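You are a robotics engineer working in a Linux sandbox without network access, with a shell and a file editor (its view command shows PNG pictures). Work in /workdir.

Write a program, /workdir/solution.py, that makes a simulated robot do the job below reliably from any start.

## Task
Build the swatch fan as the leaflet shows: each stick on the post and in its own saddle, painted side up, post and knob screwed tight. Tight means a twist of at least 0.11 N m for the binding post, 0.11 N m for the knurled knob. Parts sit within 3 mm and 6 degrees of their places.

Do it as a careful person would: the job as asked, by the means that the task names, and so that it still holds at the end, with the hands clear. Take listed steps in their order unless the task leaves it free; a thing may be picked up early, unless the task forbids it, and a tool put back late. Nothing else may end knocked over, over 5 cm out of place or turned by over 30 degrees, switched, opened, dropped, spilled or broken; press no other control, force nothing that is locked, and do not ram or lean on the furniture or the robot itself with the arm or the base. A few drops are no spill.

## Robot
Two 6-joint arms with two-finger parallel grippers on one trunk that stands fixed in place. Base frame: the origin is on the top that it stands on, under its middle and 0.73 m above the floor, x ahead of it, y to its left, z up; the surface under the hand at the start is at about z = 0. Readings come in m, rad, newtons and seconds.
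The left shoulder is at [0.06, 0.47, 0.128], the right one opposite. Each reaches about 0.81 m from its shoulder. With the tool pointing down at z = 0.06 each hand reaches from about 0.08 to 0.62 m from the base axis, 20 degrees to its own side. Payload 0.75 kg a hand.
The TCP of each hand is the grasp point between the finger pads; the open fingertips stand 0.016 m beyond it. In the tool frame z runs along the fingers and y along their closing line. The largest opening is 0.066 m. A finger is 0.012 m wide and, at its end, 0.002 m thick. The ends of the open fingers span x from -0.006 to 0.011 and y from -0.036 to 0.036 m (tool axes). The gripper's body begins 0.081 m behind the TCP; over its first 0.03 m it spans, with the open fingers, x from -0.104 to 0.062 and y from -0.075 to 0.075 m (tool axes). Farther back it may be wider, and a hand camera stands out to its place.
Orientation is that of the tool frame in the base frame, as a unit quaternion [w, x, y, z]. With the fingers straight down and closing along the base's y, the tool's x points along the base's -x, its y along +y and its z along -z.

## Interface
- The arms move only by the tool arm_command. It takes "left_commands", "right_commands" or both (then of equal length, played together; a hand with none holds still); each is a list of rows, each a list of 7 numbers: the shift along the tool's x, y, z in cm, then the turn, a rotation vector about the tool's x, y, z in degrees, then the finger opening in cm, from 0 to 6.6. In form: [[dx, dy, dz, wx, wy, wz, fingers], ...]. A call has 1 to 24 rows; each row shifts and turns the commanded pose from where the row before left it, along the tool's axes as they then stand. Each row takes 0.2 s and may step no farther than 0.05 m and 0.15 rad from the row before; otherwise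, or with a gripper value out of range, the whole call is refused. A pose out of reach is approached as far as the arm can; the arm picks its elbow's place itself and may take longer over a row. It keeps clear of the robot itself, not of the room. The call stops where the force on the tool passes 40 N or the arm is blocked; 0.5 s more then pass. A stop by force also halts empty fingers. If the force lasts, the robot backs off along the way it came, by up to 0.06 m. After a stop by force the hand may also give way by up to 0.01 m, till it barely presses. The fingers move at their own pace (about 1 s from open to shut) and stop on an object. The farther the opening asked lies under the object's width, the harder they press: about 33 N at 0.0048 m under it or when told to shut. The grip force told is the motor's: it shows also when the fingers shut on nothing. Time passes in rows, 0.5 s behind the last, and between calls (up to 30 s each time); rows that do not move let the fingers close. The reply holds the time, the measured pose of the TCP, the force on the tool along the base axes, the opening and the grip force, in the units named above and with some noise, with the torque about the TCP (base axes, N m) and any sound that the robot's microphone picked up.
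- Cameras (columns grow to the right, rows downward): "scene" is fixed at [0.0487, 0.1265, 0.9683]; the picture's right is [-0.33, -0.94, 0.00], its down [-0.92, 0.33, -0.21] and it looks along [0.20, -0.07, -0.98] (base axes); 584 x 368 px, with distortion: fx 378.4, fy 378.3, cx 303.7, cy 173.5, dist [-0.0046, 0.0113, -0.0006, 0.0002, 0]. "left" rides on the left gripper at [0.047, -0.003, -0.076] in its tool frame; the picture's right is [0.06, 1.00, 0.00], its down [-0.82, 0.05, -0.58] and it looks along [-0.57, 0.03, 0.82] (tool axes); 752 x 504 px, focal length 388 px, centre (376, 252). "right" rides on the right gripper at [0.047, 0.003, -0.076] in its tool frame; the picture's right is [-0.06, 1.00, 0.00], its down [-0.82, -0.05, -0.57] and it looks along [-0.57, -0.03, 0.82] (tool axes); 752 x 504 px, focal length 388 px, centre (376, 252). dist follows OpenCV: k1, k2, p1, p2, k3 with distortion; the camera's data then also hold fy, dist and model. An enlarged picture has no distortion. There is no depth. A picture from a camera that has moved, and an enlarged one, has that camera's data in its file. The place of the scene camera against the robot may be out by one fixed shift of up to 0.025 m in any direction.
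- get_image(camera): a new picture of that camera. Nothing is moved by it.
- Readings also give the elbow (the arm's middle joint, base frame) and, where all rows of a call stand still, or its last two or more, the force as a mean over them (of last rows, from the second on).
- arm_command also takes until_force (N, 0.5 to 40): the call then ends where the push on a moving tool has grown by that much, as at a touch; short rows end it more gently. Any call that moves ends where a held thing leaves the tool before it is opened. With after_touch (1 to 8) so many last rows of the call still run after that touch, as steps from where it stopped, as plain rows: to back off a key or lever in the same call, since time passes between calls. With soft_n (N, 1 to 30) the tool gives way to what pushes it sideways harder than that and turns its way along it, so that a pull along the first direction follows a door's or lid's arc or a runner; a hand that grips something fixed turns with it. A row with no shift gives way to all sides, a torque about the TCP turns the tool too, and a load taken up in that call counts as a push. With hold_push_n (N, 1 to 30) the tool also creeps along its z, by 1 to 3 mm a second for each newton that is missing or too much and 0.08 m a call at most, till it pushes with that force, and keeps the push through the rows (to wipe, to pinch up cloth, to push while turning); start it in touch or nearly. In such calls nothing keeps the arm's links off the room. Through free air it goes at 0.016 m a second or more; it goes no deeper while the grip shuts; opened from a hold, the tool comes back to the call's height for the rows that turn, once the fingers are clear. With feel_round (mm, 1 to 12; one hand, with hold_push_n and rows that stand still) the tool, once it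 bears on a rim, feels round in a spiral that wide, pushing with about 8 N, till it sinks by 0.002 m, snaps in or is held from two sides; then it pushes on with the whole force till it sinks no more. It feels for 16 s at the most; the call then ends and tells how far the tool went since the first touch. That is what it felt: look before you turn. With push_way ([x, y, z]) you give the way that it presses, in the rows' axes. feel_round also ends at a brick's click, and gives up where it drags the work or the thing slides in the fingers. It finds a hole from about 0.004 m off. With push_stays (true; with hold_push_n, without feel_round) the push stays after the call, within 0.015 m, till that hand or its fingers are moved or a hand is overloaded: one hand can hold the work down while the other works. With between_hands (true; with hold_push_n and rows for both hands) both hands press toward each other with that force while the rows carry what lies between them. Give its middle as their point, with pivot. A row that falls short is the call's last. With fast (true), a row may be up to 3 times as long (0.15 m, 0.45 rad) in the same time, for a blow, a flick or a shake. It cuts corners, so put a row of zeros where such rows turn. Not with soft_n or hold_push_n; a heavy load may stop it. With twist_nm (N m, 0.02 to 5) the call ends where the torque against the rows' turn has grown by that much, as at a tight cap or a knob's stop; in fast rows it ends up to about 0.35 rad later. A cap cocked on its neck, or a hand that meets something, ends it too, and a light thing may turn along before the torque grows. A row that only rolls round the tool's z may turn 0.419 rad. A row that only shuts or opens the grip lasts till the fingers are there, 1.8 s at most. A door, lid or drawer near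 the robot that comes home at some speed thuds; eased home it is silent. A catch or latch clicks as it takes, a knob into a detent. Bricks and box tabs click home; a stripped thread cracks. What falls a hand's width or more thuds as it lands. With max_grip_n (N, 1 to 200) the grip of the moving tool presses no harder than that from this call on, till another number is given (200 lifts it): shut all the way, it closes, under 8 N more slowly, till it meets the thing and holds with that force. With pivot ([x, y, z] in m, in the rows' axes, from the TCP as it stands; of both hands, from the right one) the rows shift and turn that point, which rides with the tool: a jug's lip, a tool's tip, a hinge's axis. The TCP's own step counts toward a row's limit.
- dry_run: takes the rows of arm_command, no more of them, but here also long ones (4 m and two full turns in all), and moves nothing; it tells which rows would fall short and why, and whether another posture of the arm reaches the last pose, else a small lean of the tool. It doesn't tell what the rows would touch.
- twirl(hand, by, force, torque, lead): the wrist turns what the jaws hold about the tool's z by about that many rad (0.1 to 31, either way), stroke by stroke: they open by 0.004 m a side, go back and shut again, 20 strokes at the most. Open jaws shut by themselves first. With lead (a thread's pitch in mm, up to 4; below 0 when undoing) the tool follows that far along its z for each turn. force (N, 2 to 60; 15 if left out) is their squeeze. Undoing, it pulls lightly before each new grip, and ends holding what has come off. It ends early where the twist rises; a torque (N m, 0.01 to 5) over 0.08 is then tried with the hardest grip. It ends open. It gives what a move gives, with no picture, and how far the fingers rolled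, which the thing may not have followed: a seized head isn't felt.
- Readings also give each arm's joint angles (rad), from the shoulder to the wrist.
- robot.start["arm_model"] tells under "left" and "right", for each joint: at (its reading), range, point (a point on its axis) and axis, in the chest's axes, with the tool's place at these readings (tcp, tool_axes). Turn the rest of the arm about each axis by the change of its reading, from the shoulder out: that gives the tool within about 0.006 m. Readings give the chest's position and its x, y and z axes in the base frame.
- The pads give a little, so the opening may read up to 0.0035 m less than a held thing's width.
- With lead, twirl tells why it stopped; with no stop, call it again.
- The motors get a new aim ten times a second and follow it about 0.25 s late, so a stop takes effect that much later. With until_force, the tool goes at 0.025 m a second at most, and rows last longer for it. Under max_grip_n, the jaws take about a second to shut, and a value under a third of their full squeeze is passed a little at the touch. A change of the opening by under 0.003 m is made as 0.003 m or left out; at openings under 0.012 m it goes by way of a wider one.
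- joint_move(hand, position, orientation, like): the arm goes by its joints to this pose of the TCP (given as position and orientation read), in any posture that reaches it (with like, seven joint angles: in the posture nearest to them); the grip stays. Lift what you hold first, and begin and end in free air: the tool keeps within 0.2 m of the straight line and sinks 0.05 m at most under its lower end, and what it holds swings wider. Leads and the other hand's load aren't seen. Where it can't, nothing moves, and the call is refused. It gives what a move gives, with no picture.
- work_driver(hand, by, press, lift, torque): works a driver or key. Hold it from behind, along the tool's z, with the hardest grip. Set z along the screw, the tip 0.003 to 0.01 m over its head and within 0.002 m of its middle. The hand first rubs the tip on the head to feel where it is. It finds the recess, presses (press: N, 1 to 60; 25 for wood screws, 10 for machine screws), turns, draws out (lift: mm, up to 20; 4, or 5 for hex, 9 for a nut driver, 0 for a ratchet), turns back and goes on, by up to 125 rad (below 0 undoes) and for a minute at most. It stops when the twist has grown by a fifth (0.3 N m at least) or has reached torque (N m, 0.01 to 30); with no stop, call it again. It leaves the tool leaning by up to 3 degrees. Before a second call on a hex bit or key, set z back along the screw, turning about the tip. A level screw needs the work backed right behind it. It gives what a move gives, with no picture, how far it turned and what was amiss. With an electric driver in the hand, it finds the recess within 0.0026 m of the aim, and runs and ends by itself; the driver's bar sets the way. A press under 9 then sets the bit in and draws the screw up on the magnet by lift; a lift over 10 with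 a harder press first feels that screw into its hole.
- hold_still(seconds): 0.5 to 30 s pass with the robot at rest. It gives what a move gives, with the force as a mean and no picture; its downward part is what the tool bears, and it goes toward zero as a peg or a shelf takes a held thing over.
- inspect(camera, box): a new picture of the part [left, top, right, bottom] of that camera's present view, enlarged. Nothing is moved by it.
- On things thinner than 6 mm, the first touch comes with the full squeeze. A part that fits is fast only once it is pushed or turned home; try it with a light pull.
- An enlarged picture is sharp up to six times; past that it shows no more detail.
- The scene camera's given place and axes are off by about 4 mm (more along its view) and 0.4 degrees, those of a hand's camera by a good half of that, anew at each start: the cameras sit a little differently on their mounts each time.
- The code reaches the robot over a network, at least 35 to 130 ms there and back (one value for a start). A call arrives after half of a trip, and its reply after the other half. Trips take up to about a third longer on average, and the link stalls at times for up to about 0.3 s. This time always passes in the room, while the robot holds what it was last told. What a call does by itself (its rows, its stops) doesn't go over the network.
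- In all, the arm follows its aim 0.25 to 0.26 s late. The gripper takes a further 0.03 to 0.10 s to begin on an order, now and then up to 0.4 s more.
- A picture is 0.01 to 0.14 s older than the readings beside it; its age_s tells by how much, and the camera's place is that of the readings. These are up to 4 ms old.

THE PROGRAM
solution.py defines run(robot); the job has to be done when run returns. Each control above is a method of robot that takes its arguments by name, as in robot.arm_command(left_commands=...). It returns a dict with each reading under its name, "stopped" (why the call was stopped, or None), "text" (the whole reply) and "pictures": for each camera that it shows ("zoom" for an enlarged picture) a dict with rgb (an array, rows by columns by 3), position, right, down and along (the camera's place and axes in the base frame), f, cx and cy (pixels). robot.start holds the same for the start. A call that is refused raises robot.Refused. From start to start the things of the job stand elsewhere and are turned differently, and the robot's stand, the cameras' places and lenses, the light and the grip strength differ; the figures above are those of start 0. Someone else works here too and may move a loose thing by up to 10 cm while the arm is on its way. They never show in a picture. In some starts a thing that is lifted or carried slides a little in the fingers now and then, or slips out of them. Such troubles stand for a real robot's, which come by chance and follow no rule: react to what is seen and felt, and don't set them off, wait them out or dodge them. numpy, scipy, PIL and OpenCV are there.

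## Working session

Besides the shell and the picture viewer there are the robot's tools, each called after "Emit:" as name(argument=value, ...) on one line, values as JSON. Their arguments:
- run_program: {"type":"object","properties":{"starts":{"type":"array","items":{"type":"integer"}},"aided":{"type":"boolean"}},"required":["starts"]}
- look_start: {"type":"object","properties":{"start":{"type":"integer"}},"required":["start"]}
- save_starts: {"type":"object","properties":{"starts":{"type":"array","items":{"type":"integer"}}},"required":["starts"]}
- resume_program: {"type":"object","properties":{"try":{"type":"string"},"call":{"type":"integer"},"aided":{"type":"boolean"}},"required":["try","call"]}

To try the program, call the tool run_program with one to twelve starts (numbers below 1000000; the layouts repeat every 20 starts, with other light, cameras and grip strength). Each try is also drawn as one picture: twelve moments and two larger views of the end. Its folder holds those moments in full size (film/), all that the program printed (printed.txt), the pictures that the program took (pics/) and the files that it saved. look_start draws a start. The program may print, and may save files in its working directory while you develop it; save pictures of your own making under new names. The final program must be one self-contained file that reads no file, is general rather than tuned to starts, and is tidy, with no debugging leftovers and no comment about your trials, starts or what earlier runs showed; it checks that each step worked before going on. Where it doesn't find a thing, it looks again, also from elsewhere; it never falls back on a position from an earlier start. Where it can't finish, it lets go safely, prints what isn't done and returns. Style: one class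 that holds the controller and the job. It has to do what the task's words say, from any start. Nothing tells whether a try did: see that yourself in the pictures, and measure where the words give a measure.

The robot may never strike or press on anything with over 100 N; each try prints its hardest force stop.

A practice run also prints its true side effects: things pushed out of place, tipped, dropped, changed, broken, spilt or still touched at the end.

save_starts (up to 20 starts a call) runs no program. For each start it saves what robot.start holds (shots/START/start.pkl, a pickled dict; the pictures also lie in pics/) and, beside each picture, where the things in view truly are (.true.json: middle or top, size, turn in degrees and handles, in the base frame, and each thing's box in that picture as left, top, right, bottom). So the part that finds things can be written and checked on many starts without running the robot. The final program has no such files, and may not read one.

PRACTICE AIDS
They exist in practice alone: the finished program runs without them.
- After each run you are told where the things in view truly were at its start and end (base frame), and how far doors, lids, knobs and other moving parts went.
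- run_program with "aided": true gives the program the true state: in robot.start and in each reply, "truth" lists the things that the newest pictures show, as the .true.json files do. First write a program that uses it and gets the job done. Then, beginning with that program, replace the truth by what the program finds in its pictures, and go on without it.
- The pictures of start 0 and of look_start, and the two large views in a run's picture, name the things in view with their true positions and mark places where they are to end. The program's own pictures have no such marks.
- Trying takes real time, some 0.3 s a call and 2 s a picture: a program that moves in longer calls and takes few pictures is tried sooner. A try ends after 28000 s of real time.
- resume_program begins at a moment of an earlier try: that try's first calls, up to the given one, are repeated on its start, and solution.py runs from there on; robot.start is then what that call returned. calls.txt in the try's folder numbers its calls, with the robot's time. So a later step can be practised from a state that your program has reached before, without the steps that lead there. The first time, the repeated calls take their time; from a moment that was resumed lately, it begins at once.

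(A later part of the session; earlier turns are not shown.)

View /workdir/tmp/sheet0.png

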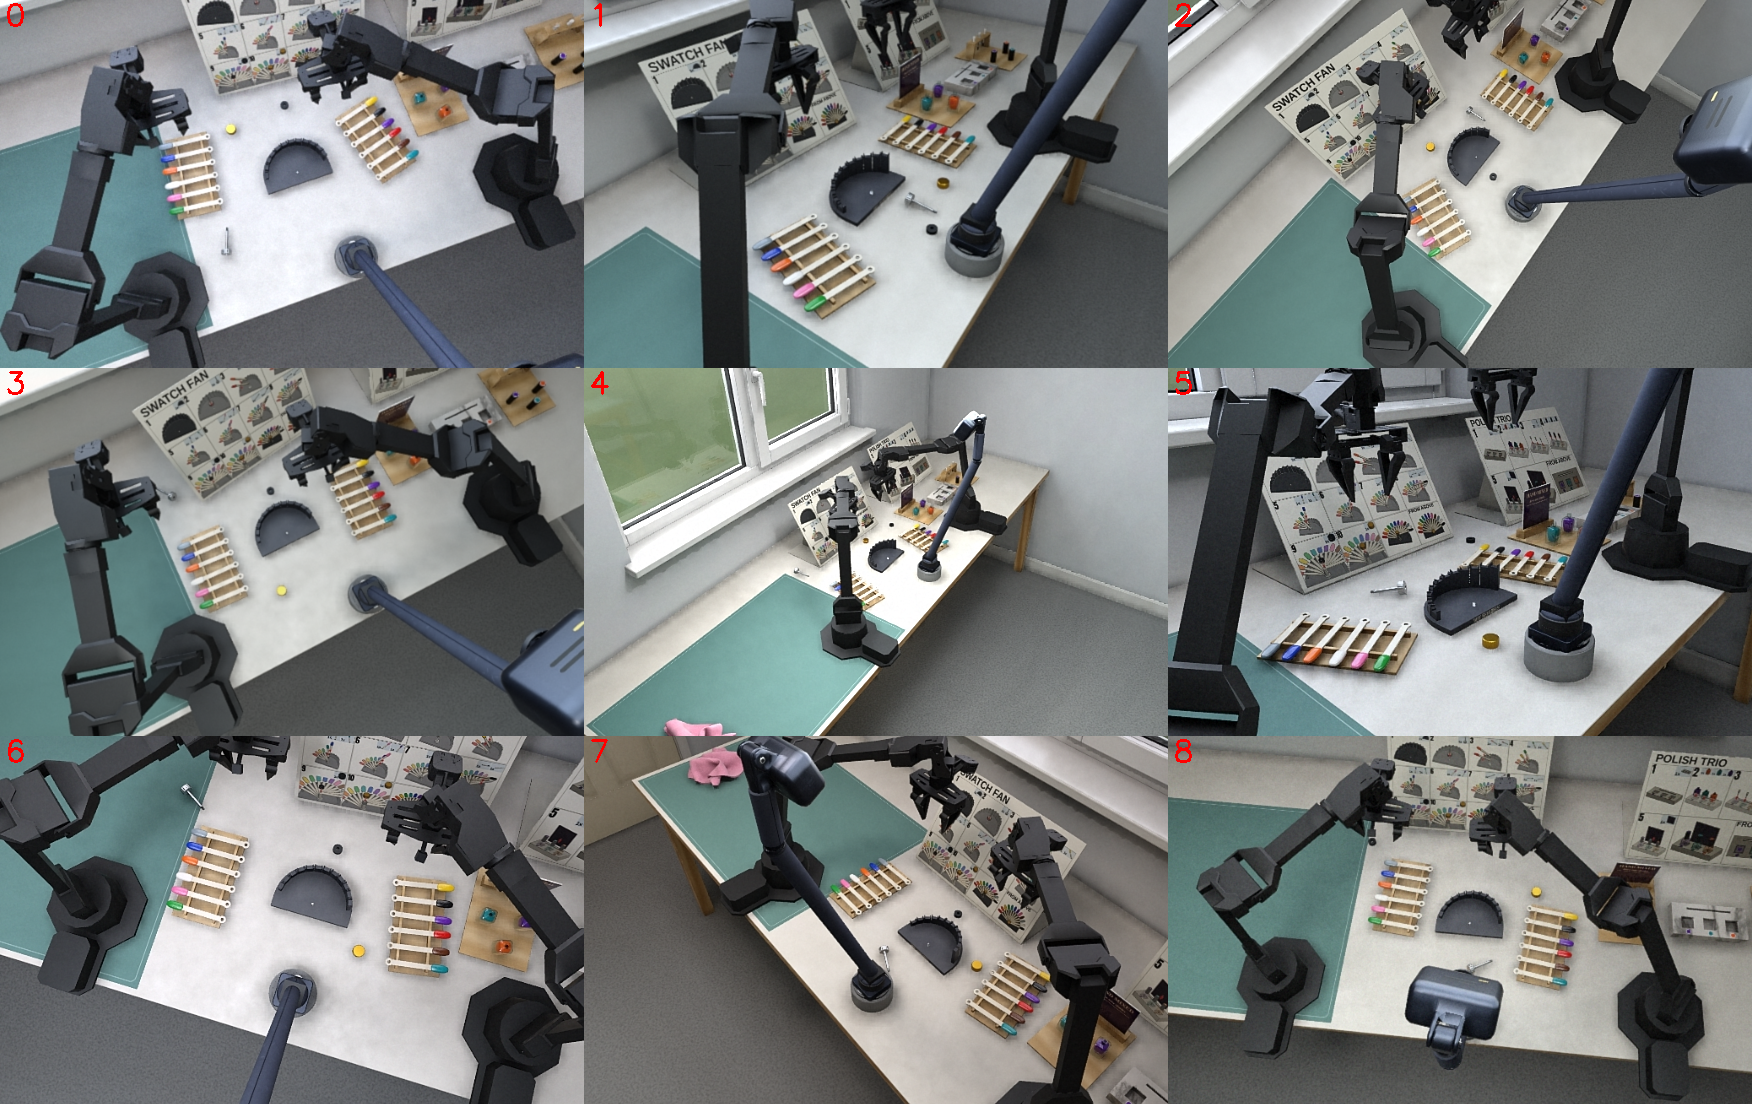

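View /workdir/tmp/sheet9.png

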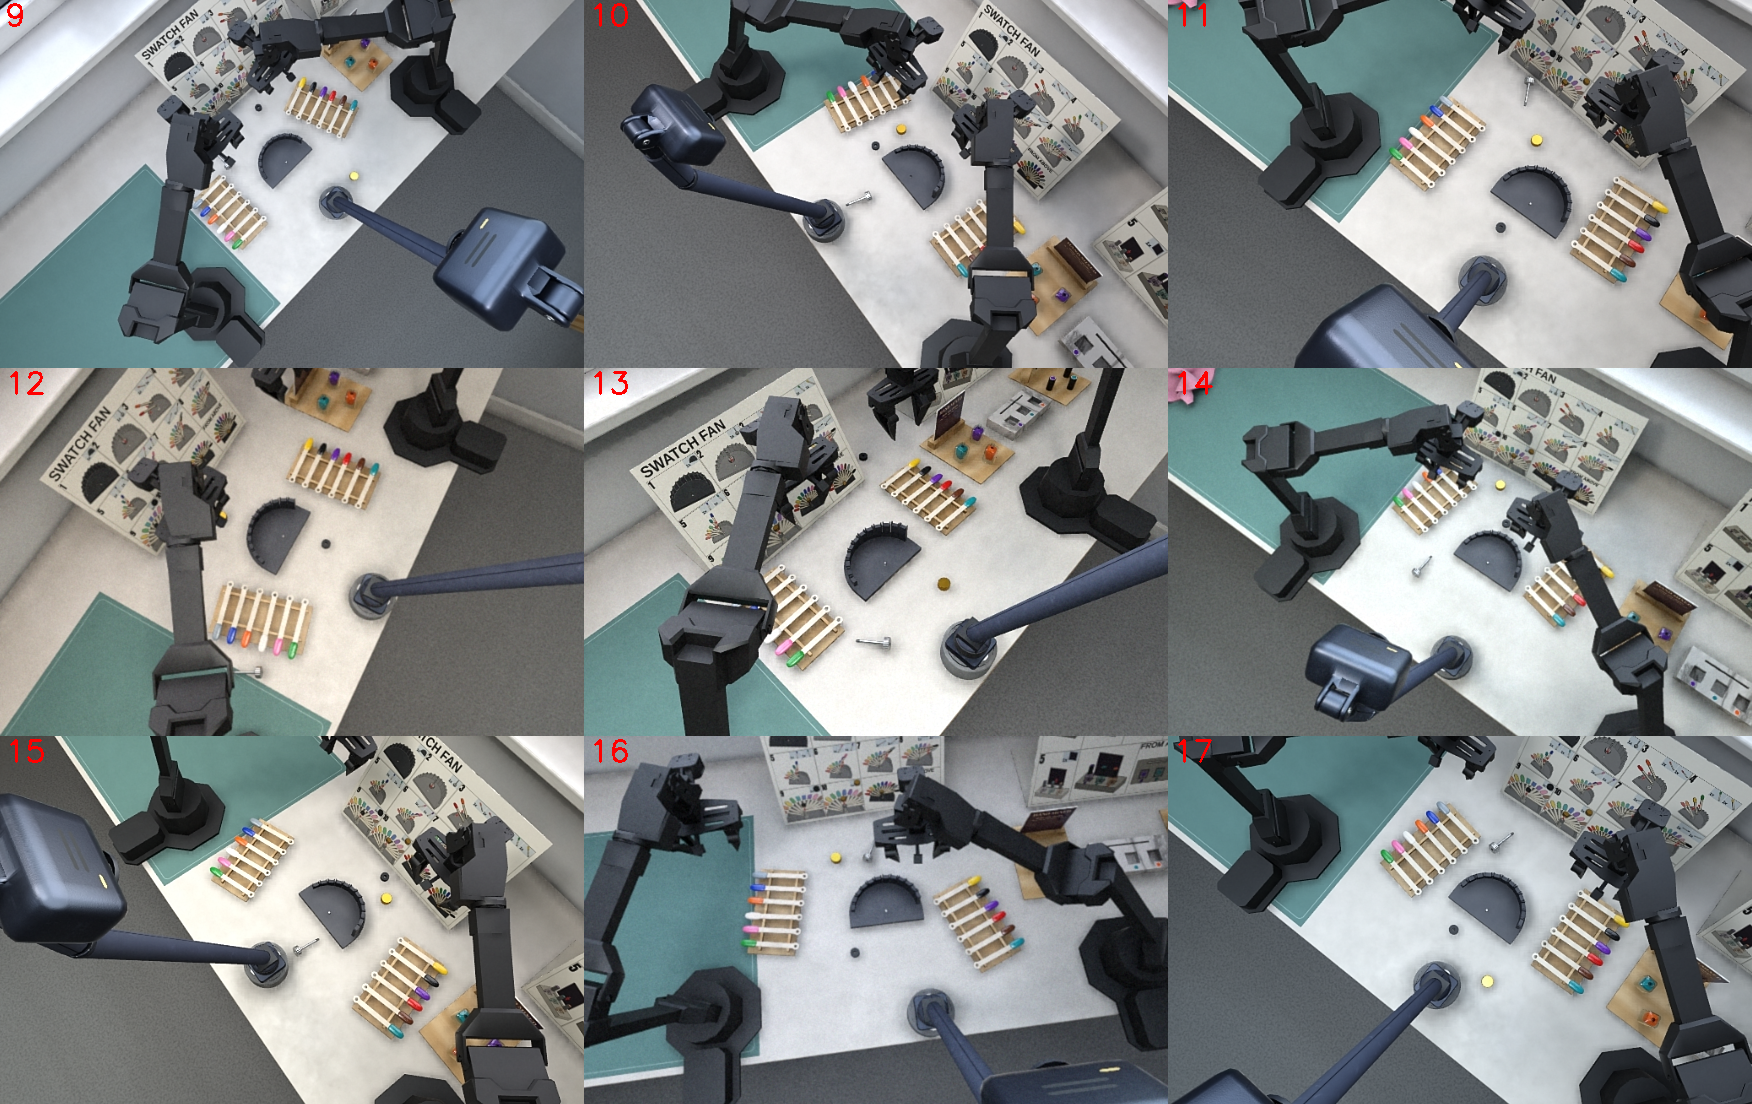

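```bash
cd /workdir; cat > tmp/base.py <<'E'
import numpy as np, cv2, pickle
from scipy.spatial.transform import Rotation as Rot
def q2R(q): return Rot.from_quat([q[1],q[2],q[3],q[0]]).as_matrix()
def R2q(R):
    q=Rot.from_matrix(R).as_quat(); return [float(q[3]),float(q[0]),float(q[1]),float(q[2])]
DOWN=np.diag([-1.,1,-1])
def rz(a): return Rot.from_euler('z',a,degrees=True).as_matrix()
def ry(a): return Rot.from_euler('y',a,degrees=True).as_matrix()
def rx(a): return Rot.from_euler('x',a,degrees=True).as_matrix()
def proj(p,X):
    d=np.asarray(X)-p['position']
    z=d@p['along']; return np.array([p['cx']+p['f']*(d@p['right'])/z,p['cy']+p['f']*(d@p['down'])/z])
E
cat tmp/base.py > solution.py; cat >> solution.py <<'E'
def run(robot):
    print([m for m in dir(robot) if not m.startswith('_')])
    s=robot.start
    print(s['truth'])
    r=robot.joint_move(hand='right',position=[0.25,-0.3,0.3],orientation=R2q(DOWN))
    print(r['text'])
    r=robot.joint_move(hand='left',position=[0.33,0.1,0.25],orientation=R2q(ry(-35)@DOWN))
    print(r['text'])
    r=robot.get_image(camera='left'); print(r.keys()); print(r['text']); print(r.get('truth'))
    for b in ([100,0,376,185],[376,0,652,185],[200,100,500,300]):
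        r=robot.inspect(camera='left',box=b)
        print({k:(v if k!='rgb' else v.shape) for k,v in r['pictures']['zoom'].items()})
    r=robot.get_image(camera='scene')
    p=r['pictures']['scene']
    for X in ([0.275,0.065,0.02],[0.14,0.286,0.01],[0.415,0.192,0.01],[0.435,0.037,0.0],[0.33,0.32,0.01],[0.27,-0.16,0.01]):
        u,v=proj(p,X)
        r=robot.inspect(camera='scene',box=[int(u-48),int(v-40),int(u+48),int(v+40)])
        print({k:(v if k!='rgb' else v.shape) for k,v in r['pictures']['zoom'].items()})
E
```

```text
(no output)
```

Emit:
run_program(starts=[0], aided=true)

```text
start 0: the program ran to its end; ended at 5 s after 13 calls; force stops 0; side effects: none; picture: runs/003_start0/film.png
truly, at the start (base frame, m): swatch stick middle [0.25, -0.166, 0.018], turned -74.0 degrees; swatch stick middle [0.35, 0.322, 0.018], turned 83.0 degrees; swatch stick middle [0.352, -0.139, 0.018], turned -74.0 degrees; swatch stick middle [0.245, 0.333, 0.018], turned 83.0 degrees; swatch stick middle [0.181, -0.184, 0.018], turned -76.0 degrees; swatch stick middle [0.384, 0.319, 0.018], turned 84.0 degrees; swatch stick middle [0.282, -0.157, 0.018], turned -76.0 degrees; swatch stick middle [0.279, 0.329, 0.018], turned 84.0 degrees; swatch stick middle [0.216, -0.175, 0.018], turned -75.0 degrees; swatch stick middle [0.417, 0.316, 0.018], turned 85.0 degrees; swatch stick middle [0.313, 0.326, 0.018], turned 85.0 degrees; swatch stick middle [0.317, -0.148, 0.018], turned -75.0 degrees; spacer collar middle [0.435, 0.037, 0.005], turned -106.0 degrees; binding post middle [0.14, 0.286, 0.009], turned 63.0 degrees; knurled knob middle [0.415, 0.192, 0.007], turned 21.0 degrees; fan stand middle [0.275, 0.065, 0.032], turned -90.0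 degrees
truly, at the end (base frame, m): swatch stick middle [0.25, -0.166, 0.018], turned -74.0 degrees; swatch stick middle [0.35, 0.322, 0.018], turned 83.0 degrees; swatch stick middle [0.352, -0.139, 0.018], turned -74.0 degrees; swatch stick middle [0.181, -0.184, 0.018], turned -76.0 degrees; swatch stick middle [0.384, 0.319, 0.018], turned 84.0 degrees; swatch stick middle [0.282, -0.157, 0.018], turned -76.0 degrees; swatch stick middle [0.279, 0.329, 0.018], turned 84.0 degrees; swatch stick middle [0.216, -0.175, 0.018], turned -75.0 degrees; swatch stick middle [0.417, 0.316, 0.018], turned 85.0 degrees; swatch stick middle [0.313, 0.326, 0.018], turned 85.0 degrees; swatch stick middle [0.317, -0.148, 0.018], turned -75.0 degrees; spacer collar middle [0.435, 0.037, 0.005], turned -106.0 degrees; binding post middle [0.14, 0.286, 0.009], turned 63.0 degrees; fan stand middle [0.275, 0.065, 0.032], turned -90.0 degrees; open polish bottle middle [0.269, -0.35, 0.033], turned -78.0 degrees; open polish bottle middle [0.325, -0.303, 0.033], turned -96.0 degrees
.014], 'yaw': 21.0, 'tilt': 0, 'foot_top_z': [0.0, 0.014]}, {'name': 'fan stand', 'centre': [0.275, 0.065, 0.032], 'size': [0.176, 0.116, 0.064], 'yaw': -90.0, 'tilt': 0, 'foot_top_z': [0.0, 0.064]}]
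{'position': array([0.2472, 0.0998, 0.2758]), 'right': array([-0.0464,  0.9989, -0.0092]), 'down': array([0.3541, 0.0251, 0.9349]), 'along': array([ 0.934 ,  0.0401, -0.3548]), 'f': 1056.6, 'cx': 752.0, 'cy': 686.5, 'age_s': 0.046, 'rgb': (504, 752, 3)}
{'position': array([0.2472, 0.0998, 0.2758]), 'right': array([-0.0464,  0.9989, -0.0092]), 'down': array([0.3539, 0.0251, 0.9349]), 'along': array([ 0.9341,  0.04  , -0.3547]), 'f': 1056.6, 'cx': 0.0, 'cy': 686.5, 'age_s': 0.046, 'rgb': (504, 752, 3)}
{'position': array([0.2472, 0.0998, 0.2758]), 'right': array([-0.0464,  0.9989, -0.0093]), 'down': array([0.3539, 0.0251, 0.935 ]), 'along': array([ 0.9341,  0.04  , -0.3546]), 'f': 972.2, 'cx': 441.2, 'cy': 382.3, 'age_s': 0.046, 'rgb': (504, 752, 3)}
{'position': array([0.0487, 0.1265, 0.9683]), 'right': array([-0.3335, -0.9427,  0.    ]), 'down': array([-0.9211,  0.3259, -0.2129]), 'along': array([ 0.2007, -0.071 , -0.9771]), 'f': 1759.5, 'cx': 327.8, 'cy': 234.7, 'age_s': 0.085, 'rgb': (372, 584, 3)}
{'position': array([0.0487, 0.1265, 0.9683]), 'right': array([-0.3335, -0.9427,  0.    ]), 'down': array([-0.9211,  0.3259, -0.2129]), 'along': array([ 0.2007, -0.071 , -0.9771]), 'f': 1757.6, 'cx': 630.0, 'cy': -132.7, 'age_s': 0.051, 'rgb': (372, 584, 3)}
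{'position': array([0.0487, 0.1265, 0.9683]), 'right': array([-0.3335, -0.9427,  0.    ]), 'down': array([-0.9211,  0.3259, -0.2129]), 'along': array([ 0.2007, -0.071 , -0.9771]), 'f': 1759.5, 'cx': 616.2, 'cy': 383.5, 'age_s': 0.084, 'rgb': (372, 584, 3)}
{'position': array([0.0487, 0.1265, 0.9683]), 'right': array([-0.3335, -0.9427,  0.    ]), 'down': array([-0.9211,  0.3259, -0.2129]), 'along': array([ 0.2007, -0.071 , -0.9771]), 'f': 1761.3, 'cx': 369.6, 'cy': 495.6, 'age_s': 0.05, 'rgb': (372, 584, 3)}
{'position': array([0.0487, 0.1265, 0.9683]), 'right': array([-0.3335, -0.9427,  0.    ]), 'down': array([-0.9211,  0.3259, -0.2129]), 'along': array([ 0.2007, -0.071 , -0.9771]), 'f': 1759.5, 'cx': 792.9, 'cy': 174.2, 'age_s': 0.074, 'rgb': (372, 584, 3)}
{'position': array([0.0487, 0.1265, 0.9683]), 'right': array([-0.3335, -0.9427,  0.    ]), 'down': array([-0.9211,  0.3259, -0.2129]), 'along': array([ 0.2007, -0.071 , -0.9771]), 'f': 1759.5, 'cx': -49.1, 'cy': 350.9, 'age_s': 0.04, 'rgb': (372, 584, 3)}
```

```bash
cd /workdir; ls -R runs/003_start0; cat runs/003_start0/calls.txt; cut -c1-600 runs/003_start0/printed.txt | head -70
```

```text
runs/003_start0:
calls.txt
film
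film.png
pics
printed.txt
solution.py

runs/003_start0/film:
00_0s.png
01_0s.png
02_0s.png
03_4s.png
04_4s.png
05_4s.png
06_4s.png
07_4s.png
08_4s.png
09_5s.png
10_5s.png
11_5s.png

runs/003_start0/pics:
000_left.json
000_left.png
000_right.json
000_right.png
000_scene.json
000_scene.png
003_left.json
003_left.png
004_zoom.json
004_zoom.png
005_zoom.json
005_zoom.png
006_zoom.json
006_zoom.png
007_scene.json
007_scene.png
008_zoom.json
008_zoom.png
009_zoom.json
009_zoom.png
010_zoom.json
010_zoom.png
011_zoom.json
011_zoom.png
012_zoom.json
012_zoom.png
013_zoom.json
013_zoom.png
1 1.9 s joint_move
2 3.4 s joint_move
3 3.5 s get_image
4 3.6 s inspect
5 3.7 s inspect
6 3.8 s inspect
7 3.9 s get_image
8 4.0 s inspect
9 4.1 s inspect
10 4.2 s inspect
11 4.3 s inspect
12 4.4 s inspect
13 4.5 s inspect
['Refused', 'start']
[{'name': 'swatch stick', 'centre': [0.25, -0.166, 0.018], 'size': [0.136, 0.017, 0.005], 'yaw': -74.0, 'tilt': 0, 'foot_top_z': [0.015, 0.02]}, {'name': 'swatch stick', 'centre': [0.35, 0.322, 0.018], 'size': [0.136, 0.017, 0.005], 'yaw': 83.0, 'tilt': 0, 'foot_top_z': [0.015, 0.02]}, {'name': 'swatch stick', 'centre': [0.352, -0.139, 0.018], 'size': [0.136, 0.017, 0.005], 'yaw': -74.0, 'tilt': 0, 'foot_top_z': [0.015, 0.02]}, {'name': 'swatch stick', 'centre': [0.245, 0.333, 0.018], 'size': [0.136, 0.017, 0.005], 'yaw': 83.0, 'tilt': 0, 'foot_top_z': [0.015, 0.02]}, {'name': 'swatch stick', 
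time: 1.9
left_position: [0.346, 0.298, 0.2673]
left_orientation: [-0.008, 0.001, 1.0, 0.006]
left_ft_force: [0.0, 1.3, -0.3]
left_ft_torque: [-0.14, -0.03, -0.06]
left_opening: 0.0661
left_finger_force: 0.1
left_joint angles: [0.543, -0.066, 0.0, 1.517, -0.002, 1.712, 0.539]
left_elbow: [0.0941, 0.449, 0.431]
right_position: [0.2508, -0.2973, 0.2962]
right_orientation: [-0.006, -0.001, 1.0, -0.006]
right_ft_force: [4.1, 4.9, 4.0]
right_ft_torque: [0.08, 0.0, -0.06]
right_opening: 0.0661
right_finger_force: 0.0
right_joint angles: [0.737, -0.302, 0.0, 1.66, 0.0, 1.803, 0.733]
right_elbow: [0.0361, -0.492, 0.432]
chest position: [-0.0001, 0.0002, 0.128]
chest axes: [[1.0, 0.0, 0.0], [0.0, 1.0, 0.0], [0.0, 0.0, 1.0]]
time: 3.4
left_position: [0.328, 0.1028, 0.2403]
left_orientation: [0.292, 0.005, 0.956, 0.011]
left_ft_force: [-3.7, 8.8, -2.6]
left_ft_torque: [0.11, 0.12, -0.05]
left_opening: 0.0661
left_finger_force: 0.1
left_joint angles: [1.171, 0.147, 0.0, 1.457, -0.564, 1.342, 1.236]
left_elbow: [0.1, 0.375, 0.4161]
right_position: [0.2504, -0.2978, 0.2957]
right_orientation: [-0.007, -0.001, 1.0, -0.006]
right_ft_force: [3.7, 5.5, 4.1]
right_ft_torque: [0.02, 0.04, -0.1]
right_opening: 0.0661
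right_finger_force: 0.1
right_joint angles: [0.737, -0.304, 0.0, 1.662, 0.0, 1.803, 0.733]
right_elbow: [0.0361, -0.492, 0.432]
chest position: [-0.0001, 0.0002, 0.128]
chest axes: [[1.0, 0.0, 0.0], [0.0, 1.0, 0.0], [0.0, 0.0, 1.0]]
dict_keys(['stopped', 'text', 'taken', 'truth', 'pictures'])
taken
[{'name': 'swatch stick', 'centre': [0.25, -0.166, 0.018], 'size': [0.136, 0.017, 0.005], 'yaw': -74.0, 'tilt': 0, 'foot_top_z': [0.015, 0.02]}, {'name': 'swatch stick', 'centre': [0.35, 0.322, 0.018], 'size': [0.136, 0.017, 0.005], 'yaw': 83.0, 'tilt': 0, 'foot_top_z': [0.015, 0.02]}, {'name': 'swatch stick', 'centre': [0.352, -0.139, 0.018], 'size': [0.136, 0.017, 0.005], 'yaw': -74.0, 'tilt': 0, 'foot_top_z': [0.015, 0.02]}, {'name': 'swatch stick', 'centre': [0.245, 0.333, 0.018], 'size': [0.136, 0.017, 0.005], 'yaw': 83.0, 'tilt': 0, 'foot_top_z': [0.015, 0.02]}, {'name': 'swatch stick', 
{'position': array([0.2472, 0.0998, 0.2758]), 'right': array([-0.0464,  0.9989, -0.0092]), 'down': array([0.3541, 0.0251, 0.9349]), 'along': array([ 0.934 ,  0.0401, -0.3548]), 'f': 1056.6, 'cx': 752.0, 'cy': 686.5, 'age_s': 0.046, 'rgb': (504, 752, 3)}
{'position': array([0.2472, 0.0998, 0.2758]), 'right': array([-0.0464,  0.9989, -0.0092]), 'down': array([0.3539, 0.0251, 0.9349]), 'along': array([ 0.9341,  0.04  , -0.3547]), 'f': 1056.6, 'cx': 0.0, 'cy': 686.5, 'age_s': 0.046, 'rgb': (504, 752, 3)}
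{'position': array([0.2472, 0.0998, 0.2758]), 'right': array([-0.0464,  0.9989, -0.0093]), 'down': array([0.3539, 0.0251, 0.935 ]), 'along': array([ 0.9341,  0.04  , -0.3546]), 'f': 972.2, 'cx': 441.2, 'cy': 382.3, 'age_s': 0.046, 'rgb': (504, 752, 3)}
{'position': array([0.0487, 0.1265, 0.9683]), 'right': array([-0.3335, -0.9427,  0.    ]), 'down': array([-0.9211,  0.3259, -0.2129]), 'along': array([ 0.2007, -0.071 , -0.9771]), 'f': 1759.5, 'cx': 327.8, 'cy': 234.7, 'age_s': 0.085, 'rgb': (372, 584, 3)}
{'position': array([0.0487, 0.1265, 0.9683]), 'right': array([-0.3335, -0.9427,  0.    ]), 'down': array([-0.9211,  0.3259, -0.2129]), 'along': array([ 0.2007, -0.071 , -0.9771]), 'f': 1757.6, 'cx': 630.0, 'cy': -132.7, 'age_s': 0.051, 'rgb': (372, 584, 3)}
{'position': array([0.0487, 0.1265, 0.9683]), 'right': array([-0.3335, -0.9427,  0.    ]), 'down': array([-0.9211,  0.3259, -0.2129]), 'along': array([ 0.2007, -0.071 , -0.9771]), 'f': 1759.5, 'cx': 616.2, 'cy': 383.5, 'age_s': 0.084, 'rgb': (372, 584, 3)}
{'position': array([0.0487, 0.1265, 0.9683]), 'right': array([-0.3335, -0.9427,  0.    ]), 'down': array([-0.9211,  0.3259, -0.2129]), 'along': array([ 0.2007, -0.071 , -0.9771]), 'f': 1761.3, 'cx': 369.6, 'cy': 495.6, 'age_s': 0.05, 'rgb': (372, 584, 3)}
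{'position': array([0.0487, 0.1265, 0.9683]), 'right': array([-0.3335, -0.9427,  0.    ]), 'down': array([-0.9211,  0.3259, -0.2129]), 'along': array([ 0.2007, -0.071 , -0.9771]), 'f': 1759.5, 'cx': 792.9, 'cy': 174.2, 'age_s': 0.074, 'rgb': (372, 584, 3)}
{'position': array([0.0487, 0.1265, 0.9683]), 'right': array([-0.3335, -0.9427,  0.    ]), 'down': array([-0.9211,  0.3259, -0.2129]), 'along': array([ 0.2007, -0.071 , -0.9771]), 'f': 1759.5, 'cx': -49.1, 'cy': 350.9, 'age_s': 0.04, 'rgb': (372, 584, 3)}
```

View /workdir/runs/003_start0/film.png

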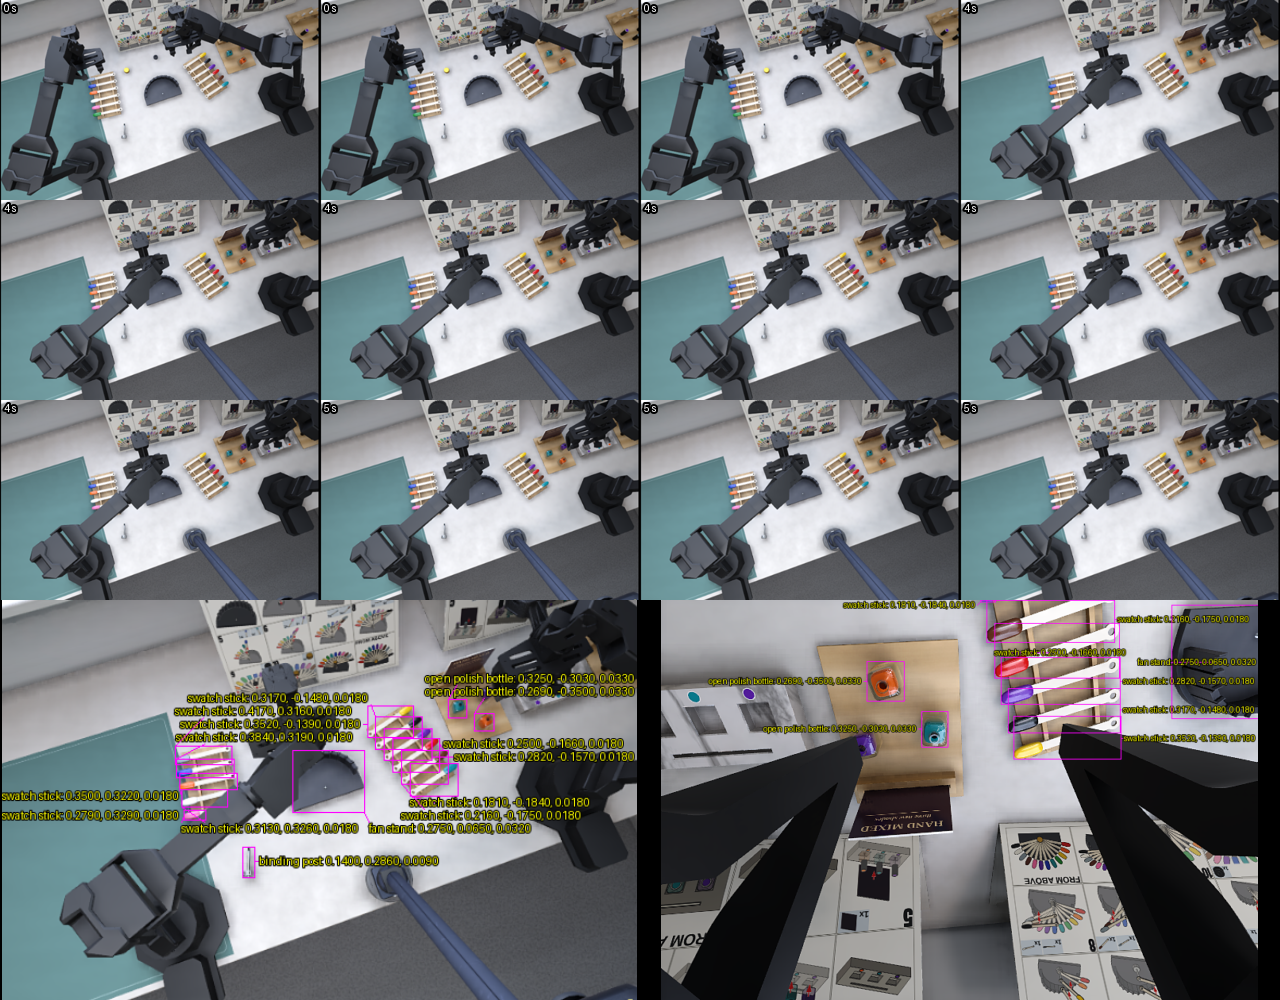

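```bash
cd /workdir; cat > tmp/mont.py <<'E'
import sys, numpy as np
from PIL import Image, ImageDraw
# mont.py out cols scale [r] files...
out=sys.argv[1]; cols=int(sys.argv[2]); sc=float(sys.argv[3]); fs=sys.argv[4:]
rot=False
if fs[0]=='r': rot=True; fs=fs[1:]
ims=[Image.open(f).convert('RGB') for f in fs]
if rot: ims=[i.rotate(180) for i in ims]
w=max(i.width for i in ims); h=max(i.height for i in ims)
w=int(w*sc);h=int(h*sc)
rows=(len(ims)+cols-1)//cols
M=Image.new('RGB',(w*cols,h*rows))
for k,(i,f) in enumerate(zip(ims,fs)):
    i=i.resize((int(i.width*sc),int(i.height*sc)),Image.LANCZOS)
    ImageDraw.Draw(i).text((3,3),'/'.join(f.split('/')[-1:]),fill=(255,0,0))
    M.paste(i,((k%cols)*w,(k//cols)*h))
M.save(out)
E
python3 tmp/mont.py tmp/m.png 2 1 r runs/003_start0/pics/00[3456]*.png; python3 tmp/mont.py tmp/m2.png 3 1 runs/003_start0/pics/00[89]*.png runs/003_start0/pics/01*.png
```

```text
(no output)
```

View /workdir/tmp/m.png

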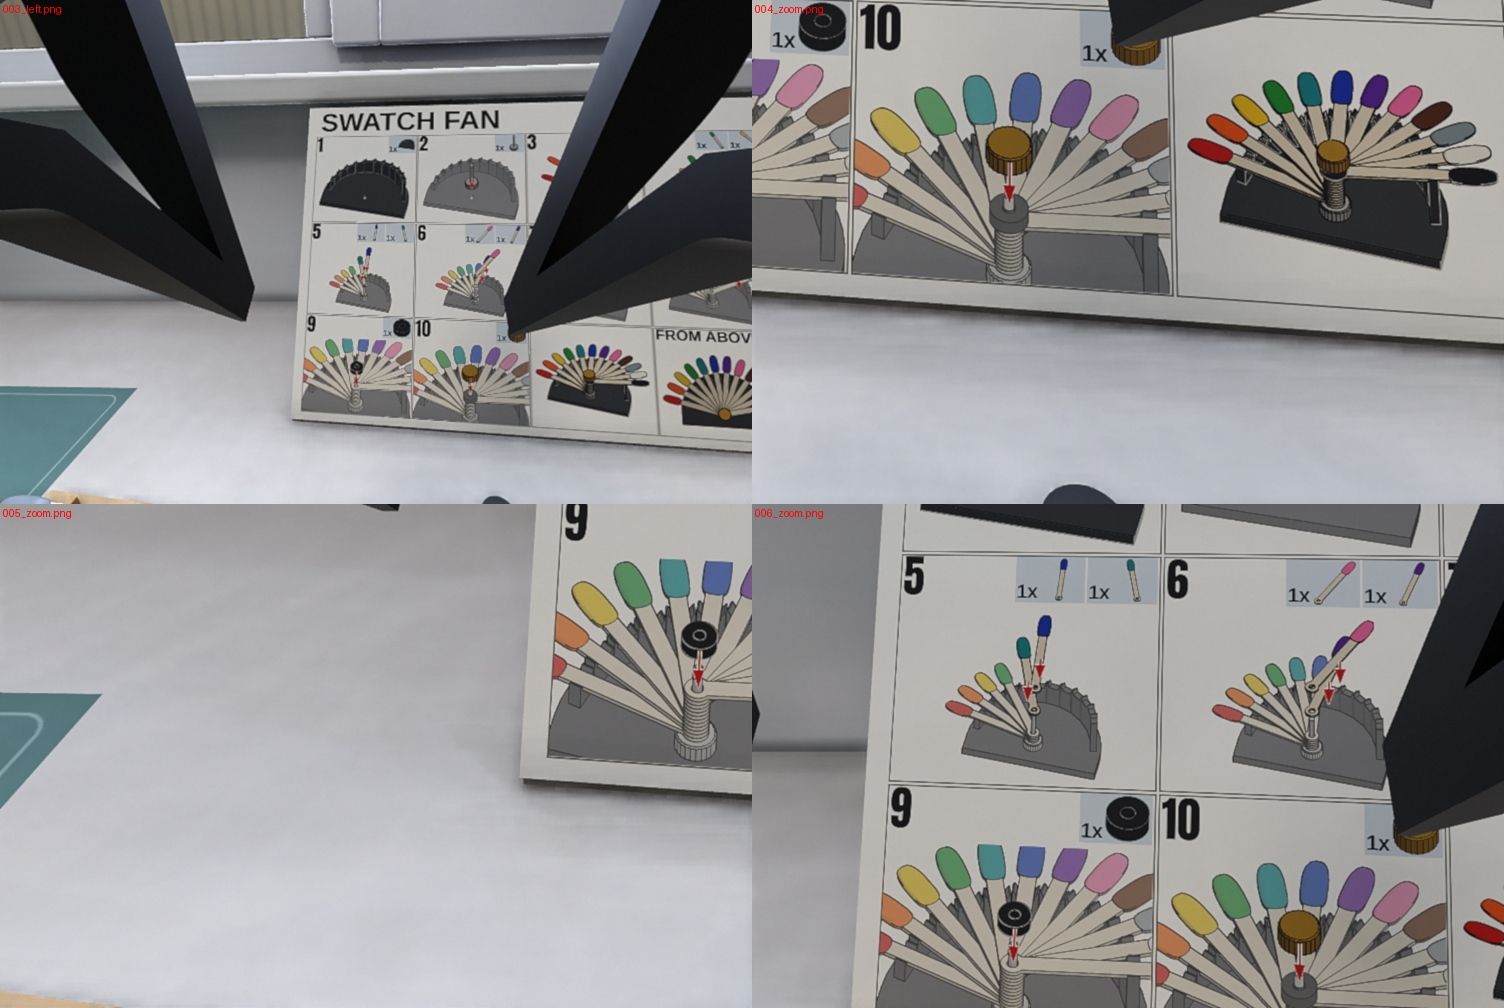

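View /workdir/tmp/m2.png

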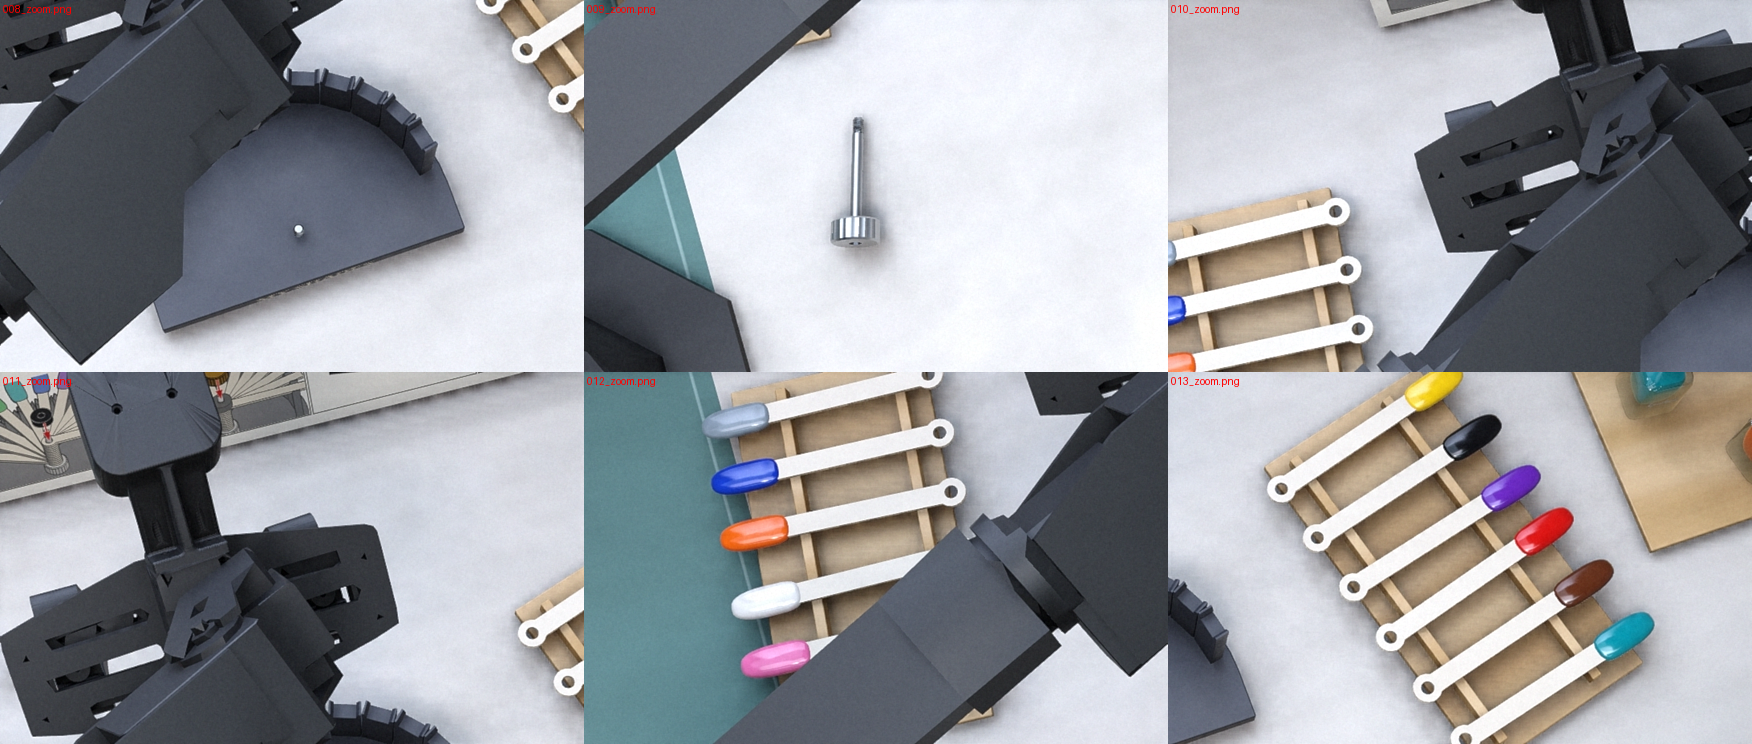

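```bash
cd /workdir; cat tmp/base.py > solution.py; cat >> solution.py <<'E'
def zoom(robot,cam,X,half):
    p=robot.get_image(camera=cam)['pictures'][cam]
    h,w=p['rgb'].shape[:2]
    for x,hf in zip(X,half):
        u,v=proj(p,x)
        hv=hf*h/w
        u=np.clip(u,hf,w-hf); v=np.clip(v,hv,h-hv)
        robot.inspect(camera=cam,box=[int(u-hf),int(v-hv),int(u+hf),int(v+hv)])
def run(robot):
    r=robot.joint_move(hand='right',position=[0.25,-0.4,0.35],orientation=R2q(DOWN))
    r=robot.joint_move(hand='left',position=[0.25,0.45,0.35],orientation=R2q(DOWN))
    zoom(robot,'scene',[[0.275,0.065,0.02],[0.415,0.192,0.01],[0.435,0.037,0.0]],[48,48,48])
    for y in (0.1,-0.06):
        r=robot.joint_move(hand='left',position=[0.33,y,0.25],orientation=R2q(ry(-45)@DOWN))
        p=robot.get_image(camera='left')['pictures']['left']
        for v in (60,190,320):
            robot.inspect(camera='left',box=[260,v,500,v+160])
    # stand from near
    r=robot.joint_move(hand='left',position=[0.27,0.065,0.12],orientation=R2q(DOWN))
    zoom(robot,'left',[[0.245,0.065,0.01],[0.33,0.065,0.04],[0.28,0.13,0.03],[0.28,0.0,0.05]],[63,100,100,100])
    r=robot.joint_move(hand='left',position=[0.20,0.1,0.1],orientation=R2q(rz(-30)@ry(-25)@DOWN))
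    zoom(robot,'left',[[0.245,0.065,0.01],[0.33,0.065,0.04],[0.28,0.13,0.03],[0.28,0.0,0.05]],[63,100,100,100])
    r=robot.joint_move(hand='left',position=[0.42,0.19,0.10],orientation=R2q(DOWN))
    zoom(robot,'left',[[0.415,0.192,0.007],[0.417,0.27,0.018]],[63,63])
    r=robot.joint_move(hand='left',position=[0.43,0.04,0.10],orientation=R2q(DOWN))
    zoom(robot,'left',[[0.435,0.037,0.007]],[63])
    r=robot.joint_move(hand='left',position=[0.3,0.2,0.25],orientation=R2q(DOWN))
    r=robot.joint_move(hand='left',position=[0.15,0.286,0.10],orientation=R2q(DOWN))
    zoom(robot,'left',[[0.14,0.286,0.009]],[120])
    r=robot.joint_move(hand='left',position=[0.15,0.286,0.08],orientation=R2q(rz(-30)@DOWN))
    zoom(robot,'left',[[0.14,0.286,0.009]],[120])
E
```

```text
(no output)
```

Emit:
run_program(starts=[0], aided=true)

```text
start 0: the program ran to its end; ended at 22 s after 42 calls; force stops 0; side effects: none; picture: runs/004_start0/film.png
truly, at the start (base frame, m): swatch stick middle [0.25, -0.166, 0.018], turned -74.0 degrees; swatch stick middle [0.35, 0.322, 0.018], turned 83.0 degrees; swatch stick middle [0.352, -0.139, 0.018], turned -74.0 degrees; swatch stick middle [0.245, 0.333, 0.018], turned 83.0 degrees; swatch stick middle [0.181, -0.184, 0.018], turned -76.0 degrees; swatch stick middle [0.384, 0.319, 0.018], turned 84.0 degrees; swatch stick middle [0.282, -0.157, 0.018], turned -76.0 degrees; swatch stick middle [0.279, 0.329, 0.018], turned 84.0 degrees; swatch stick middle [0.216, -0.175, 0.018], turned -75.0 degrees; swatch stick middle [0.417, 0.316, 0.018], turned 85.0 degrees; swatch stick middle [0.313, 0.326, 0.018], turned 85.0 degrees; swatch stick middle [0.317, -0.148, 0.018], turned -75.0 degrees; spacer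 collar middle [0.435, 0.037, 0.005], turned -106.0 degrees; binding post middle [0.14, 0.286, 0.009], turned 63.0 degrees; knurled knob middle [0.415, 0.192, 0.007], turned 21.0 degrees; fan stand middle [0.275, 0.065, 0.032], turned -90.0 degrees
truly, at the end (base frame, m): swatch stick middle [0.25, -0.166, 0.018], turned -74.0 degrees; swatch stick middle [0.35, 0.322, 0.018], turned 83.0 degrees; swatch stick middle [0.352, -0.139, 0.018], turned -74.0 degrees; swatch stick middle [0.245, 0.333, 0.018], turned 83.0 degrees; swatch stick middle [0.181, -0.184, 0.018], turned -76.0 degrees; swatch stick middle [0.384, 0.319, 0.018], turned 84.0 degrees; swatch stick middle [0.282, -0.157, 0.018], turned -76.0 degrees; swatch stick middle [0.279, 0.329, 0.018], turned 84.0 degrees; swatch stick middle [0.216, -0.175, 0.018], turned -75.0 degrees; swatch stick middle [0.417, 0.316, 0.018], turned 85.0 degrees; swatch stick middle [0.313, 0.326, 0.018], turned 85.0 degrees; swatch stick middle [0.317, -0.148, 0.018], turned -75.0 degrees; spacer collar middle [0.435, 0.037, 0.005], turned -106.0 degrees; binding post middle [0.14, 0.286, 0.009], turned 63.0 degrees; knurled knob middle [0.415, 0.192, 0.007], turned 21.0 degrees; stick rest middle [0.331, 0.322, 0.008], turned -96.0 degrees
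```

```bash
cd /workdir; P=runs/004_start0/pics; ls $P | grep png | tr '\n' ' '; python3 tmp/mont.py tmp/m.png 2 1 r $P/00[9]*.png $P/01[01]_*.png $P/01[456]_*.png; python3 tmp/mont.py tmp/m2.png 2 1 r $P/01[89]*.png $P/02[012]*.png $P/004*.png;  python3 tmp/mont.py tmp/m3.png 2 1 r $P/02[45678]*.png
```

```text
000_left.png 000_right.png 000_scene.png 003_scene.png 004_zoom.png 005_zoom.png 006_zoom.png 008_left.png 009_zoom.png 010_zoom.png 011_zoom.png 014_left.png 015_zoom.png 016_zoom.png 017_zoom.png 019_left.png 020_zoom.png 021_zoom.png 022_zoom.png 023_zoom.png 025_left.png 026_zoom.png 027_zoom.png 028_zoom.png 029_zoom.png 032_left.png 033_zoom.png 034_zoom.png 036_left.png 037_zoom.png 041_left.png 042_zoom.png 044_left.png 045_zoom.png 
```

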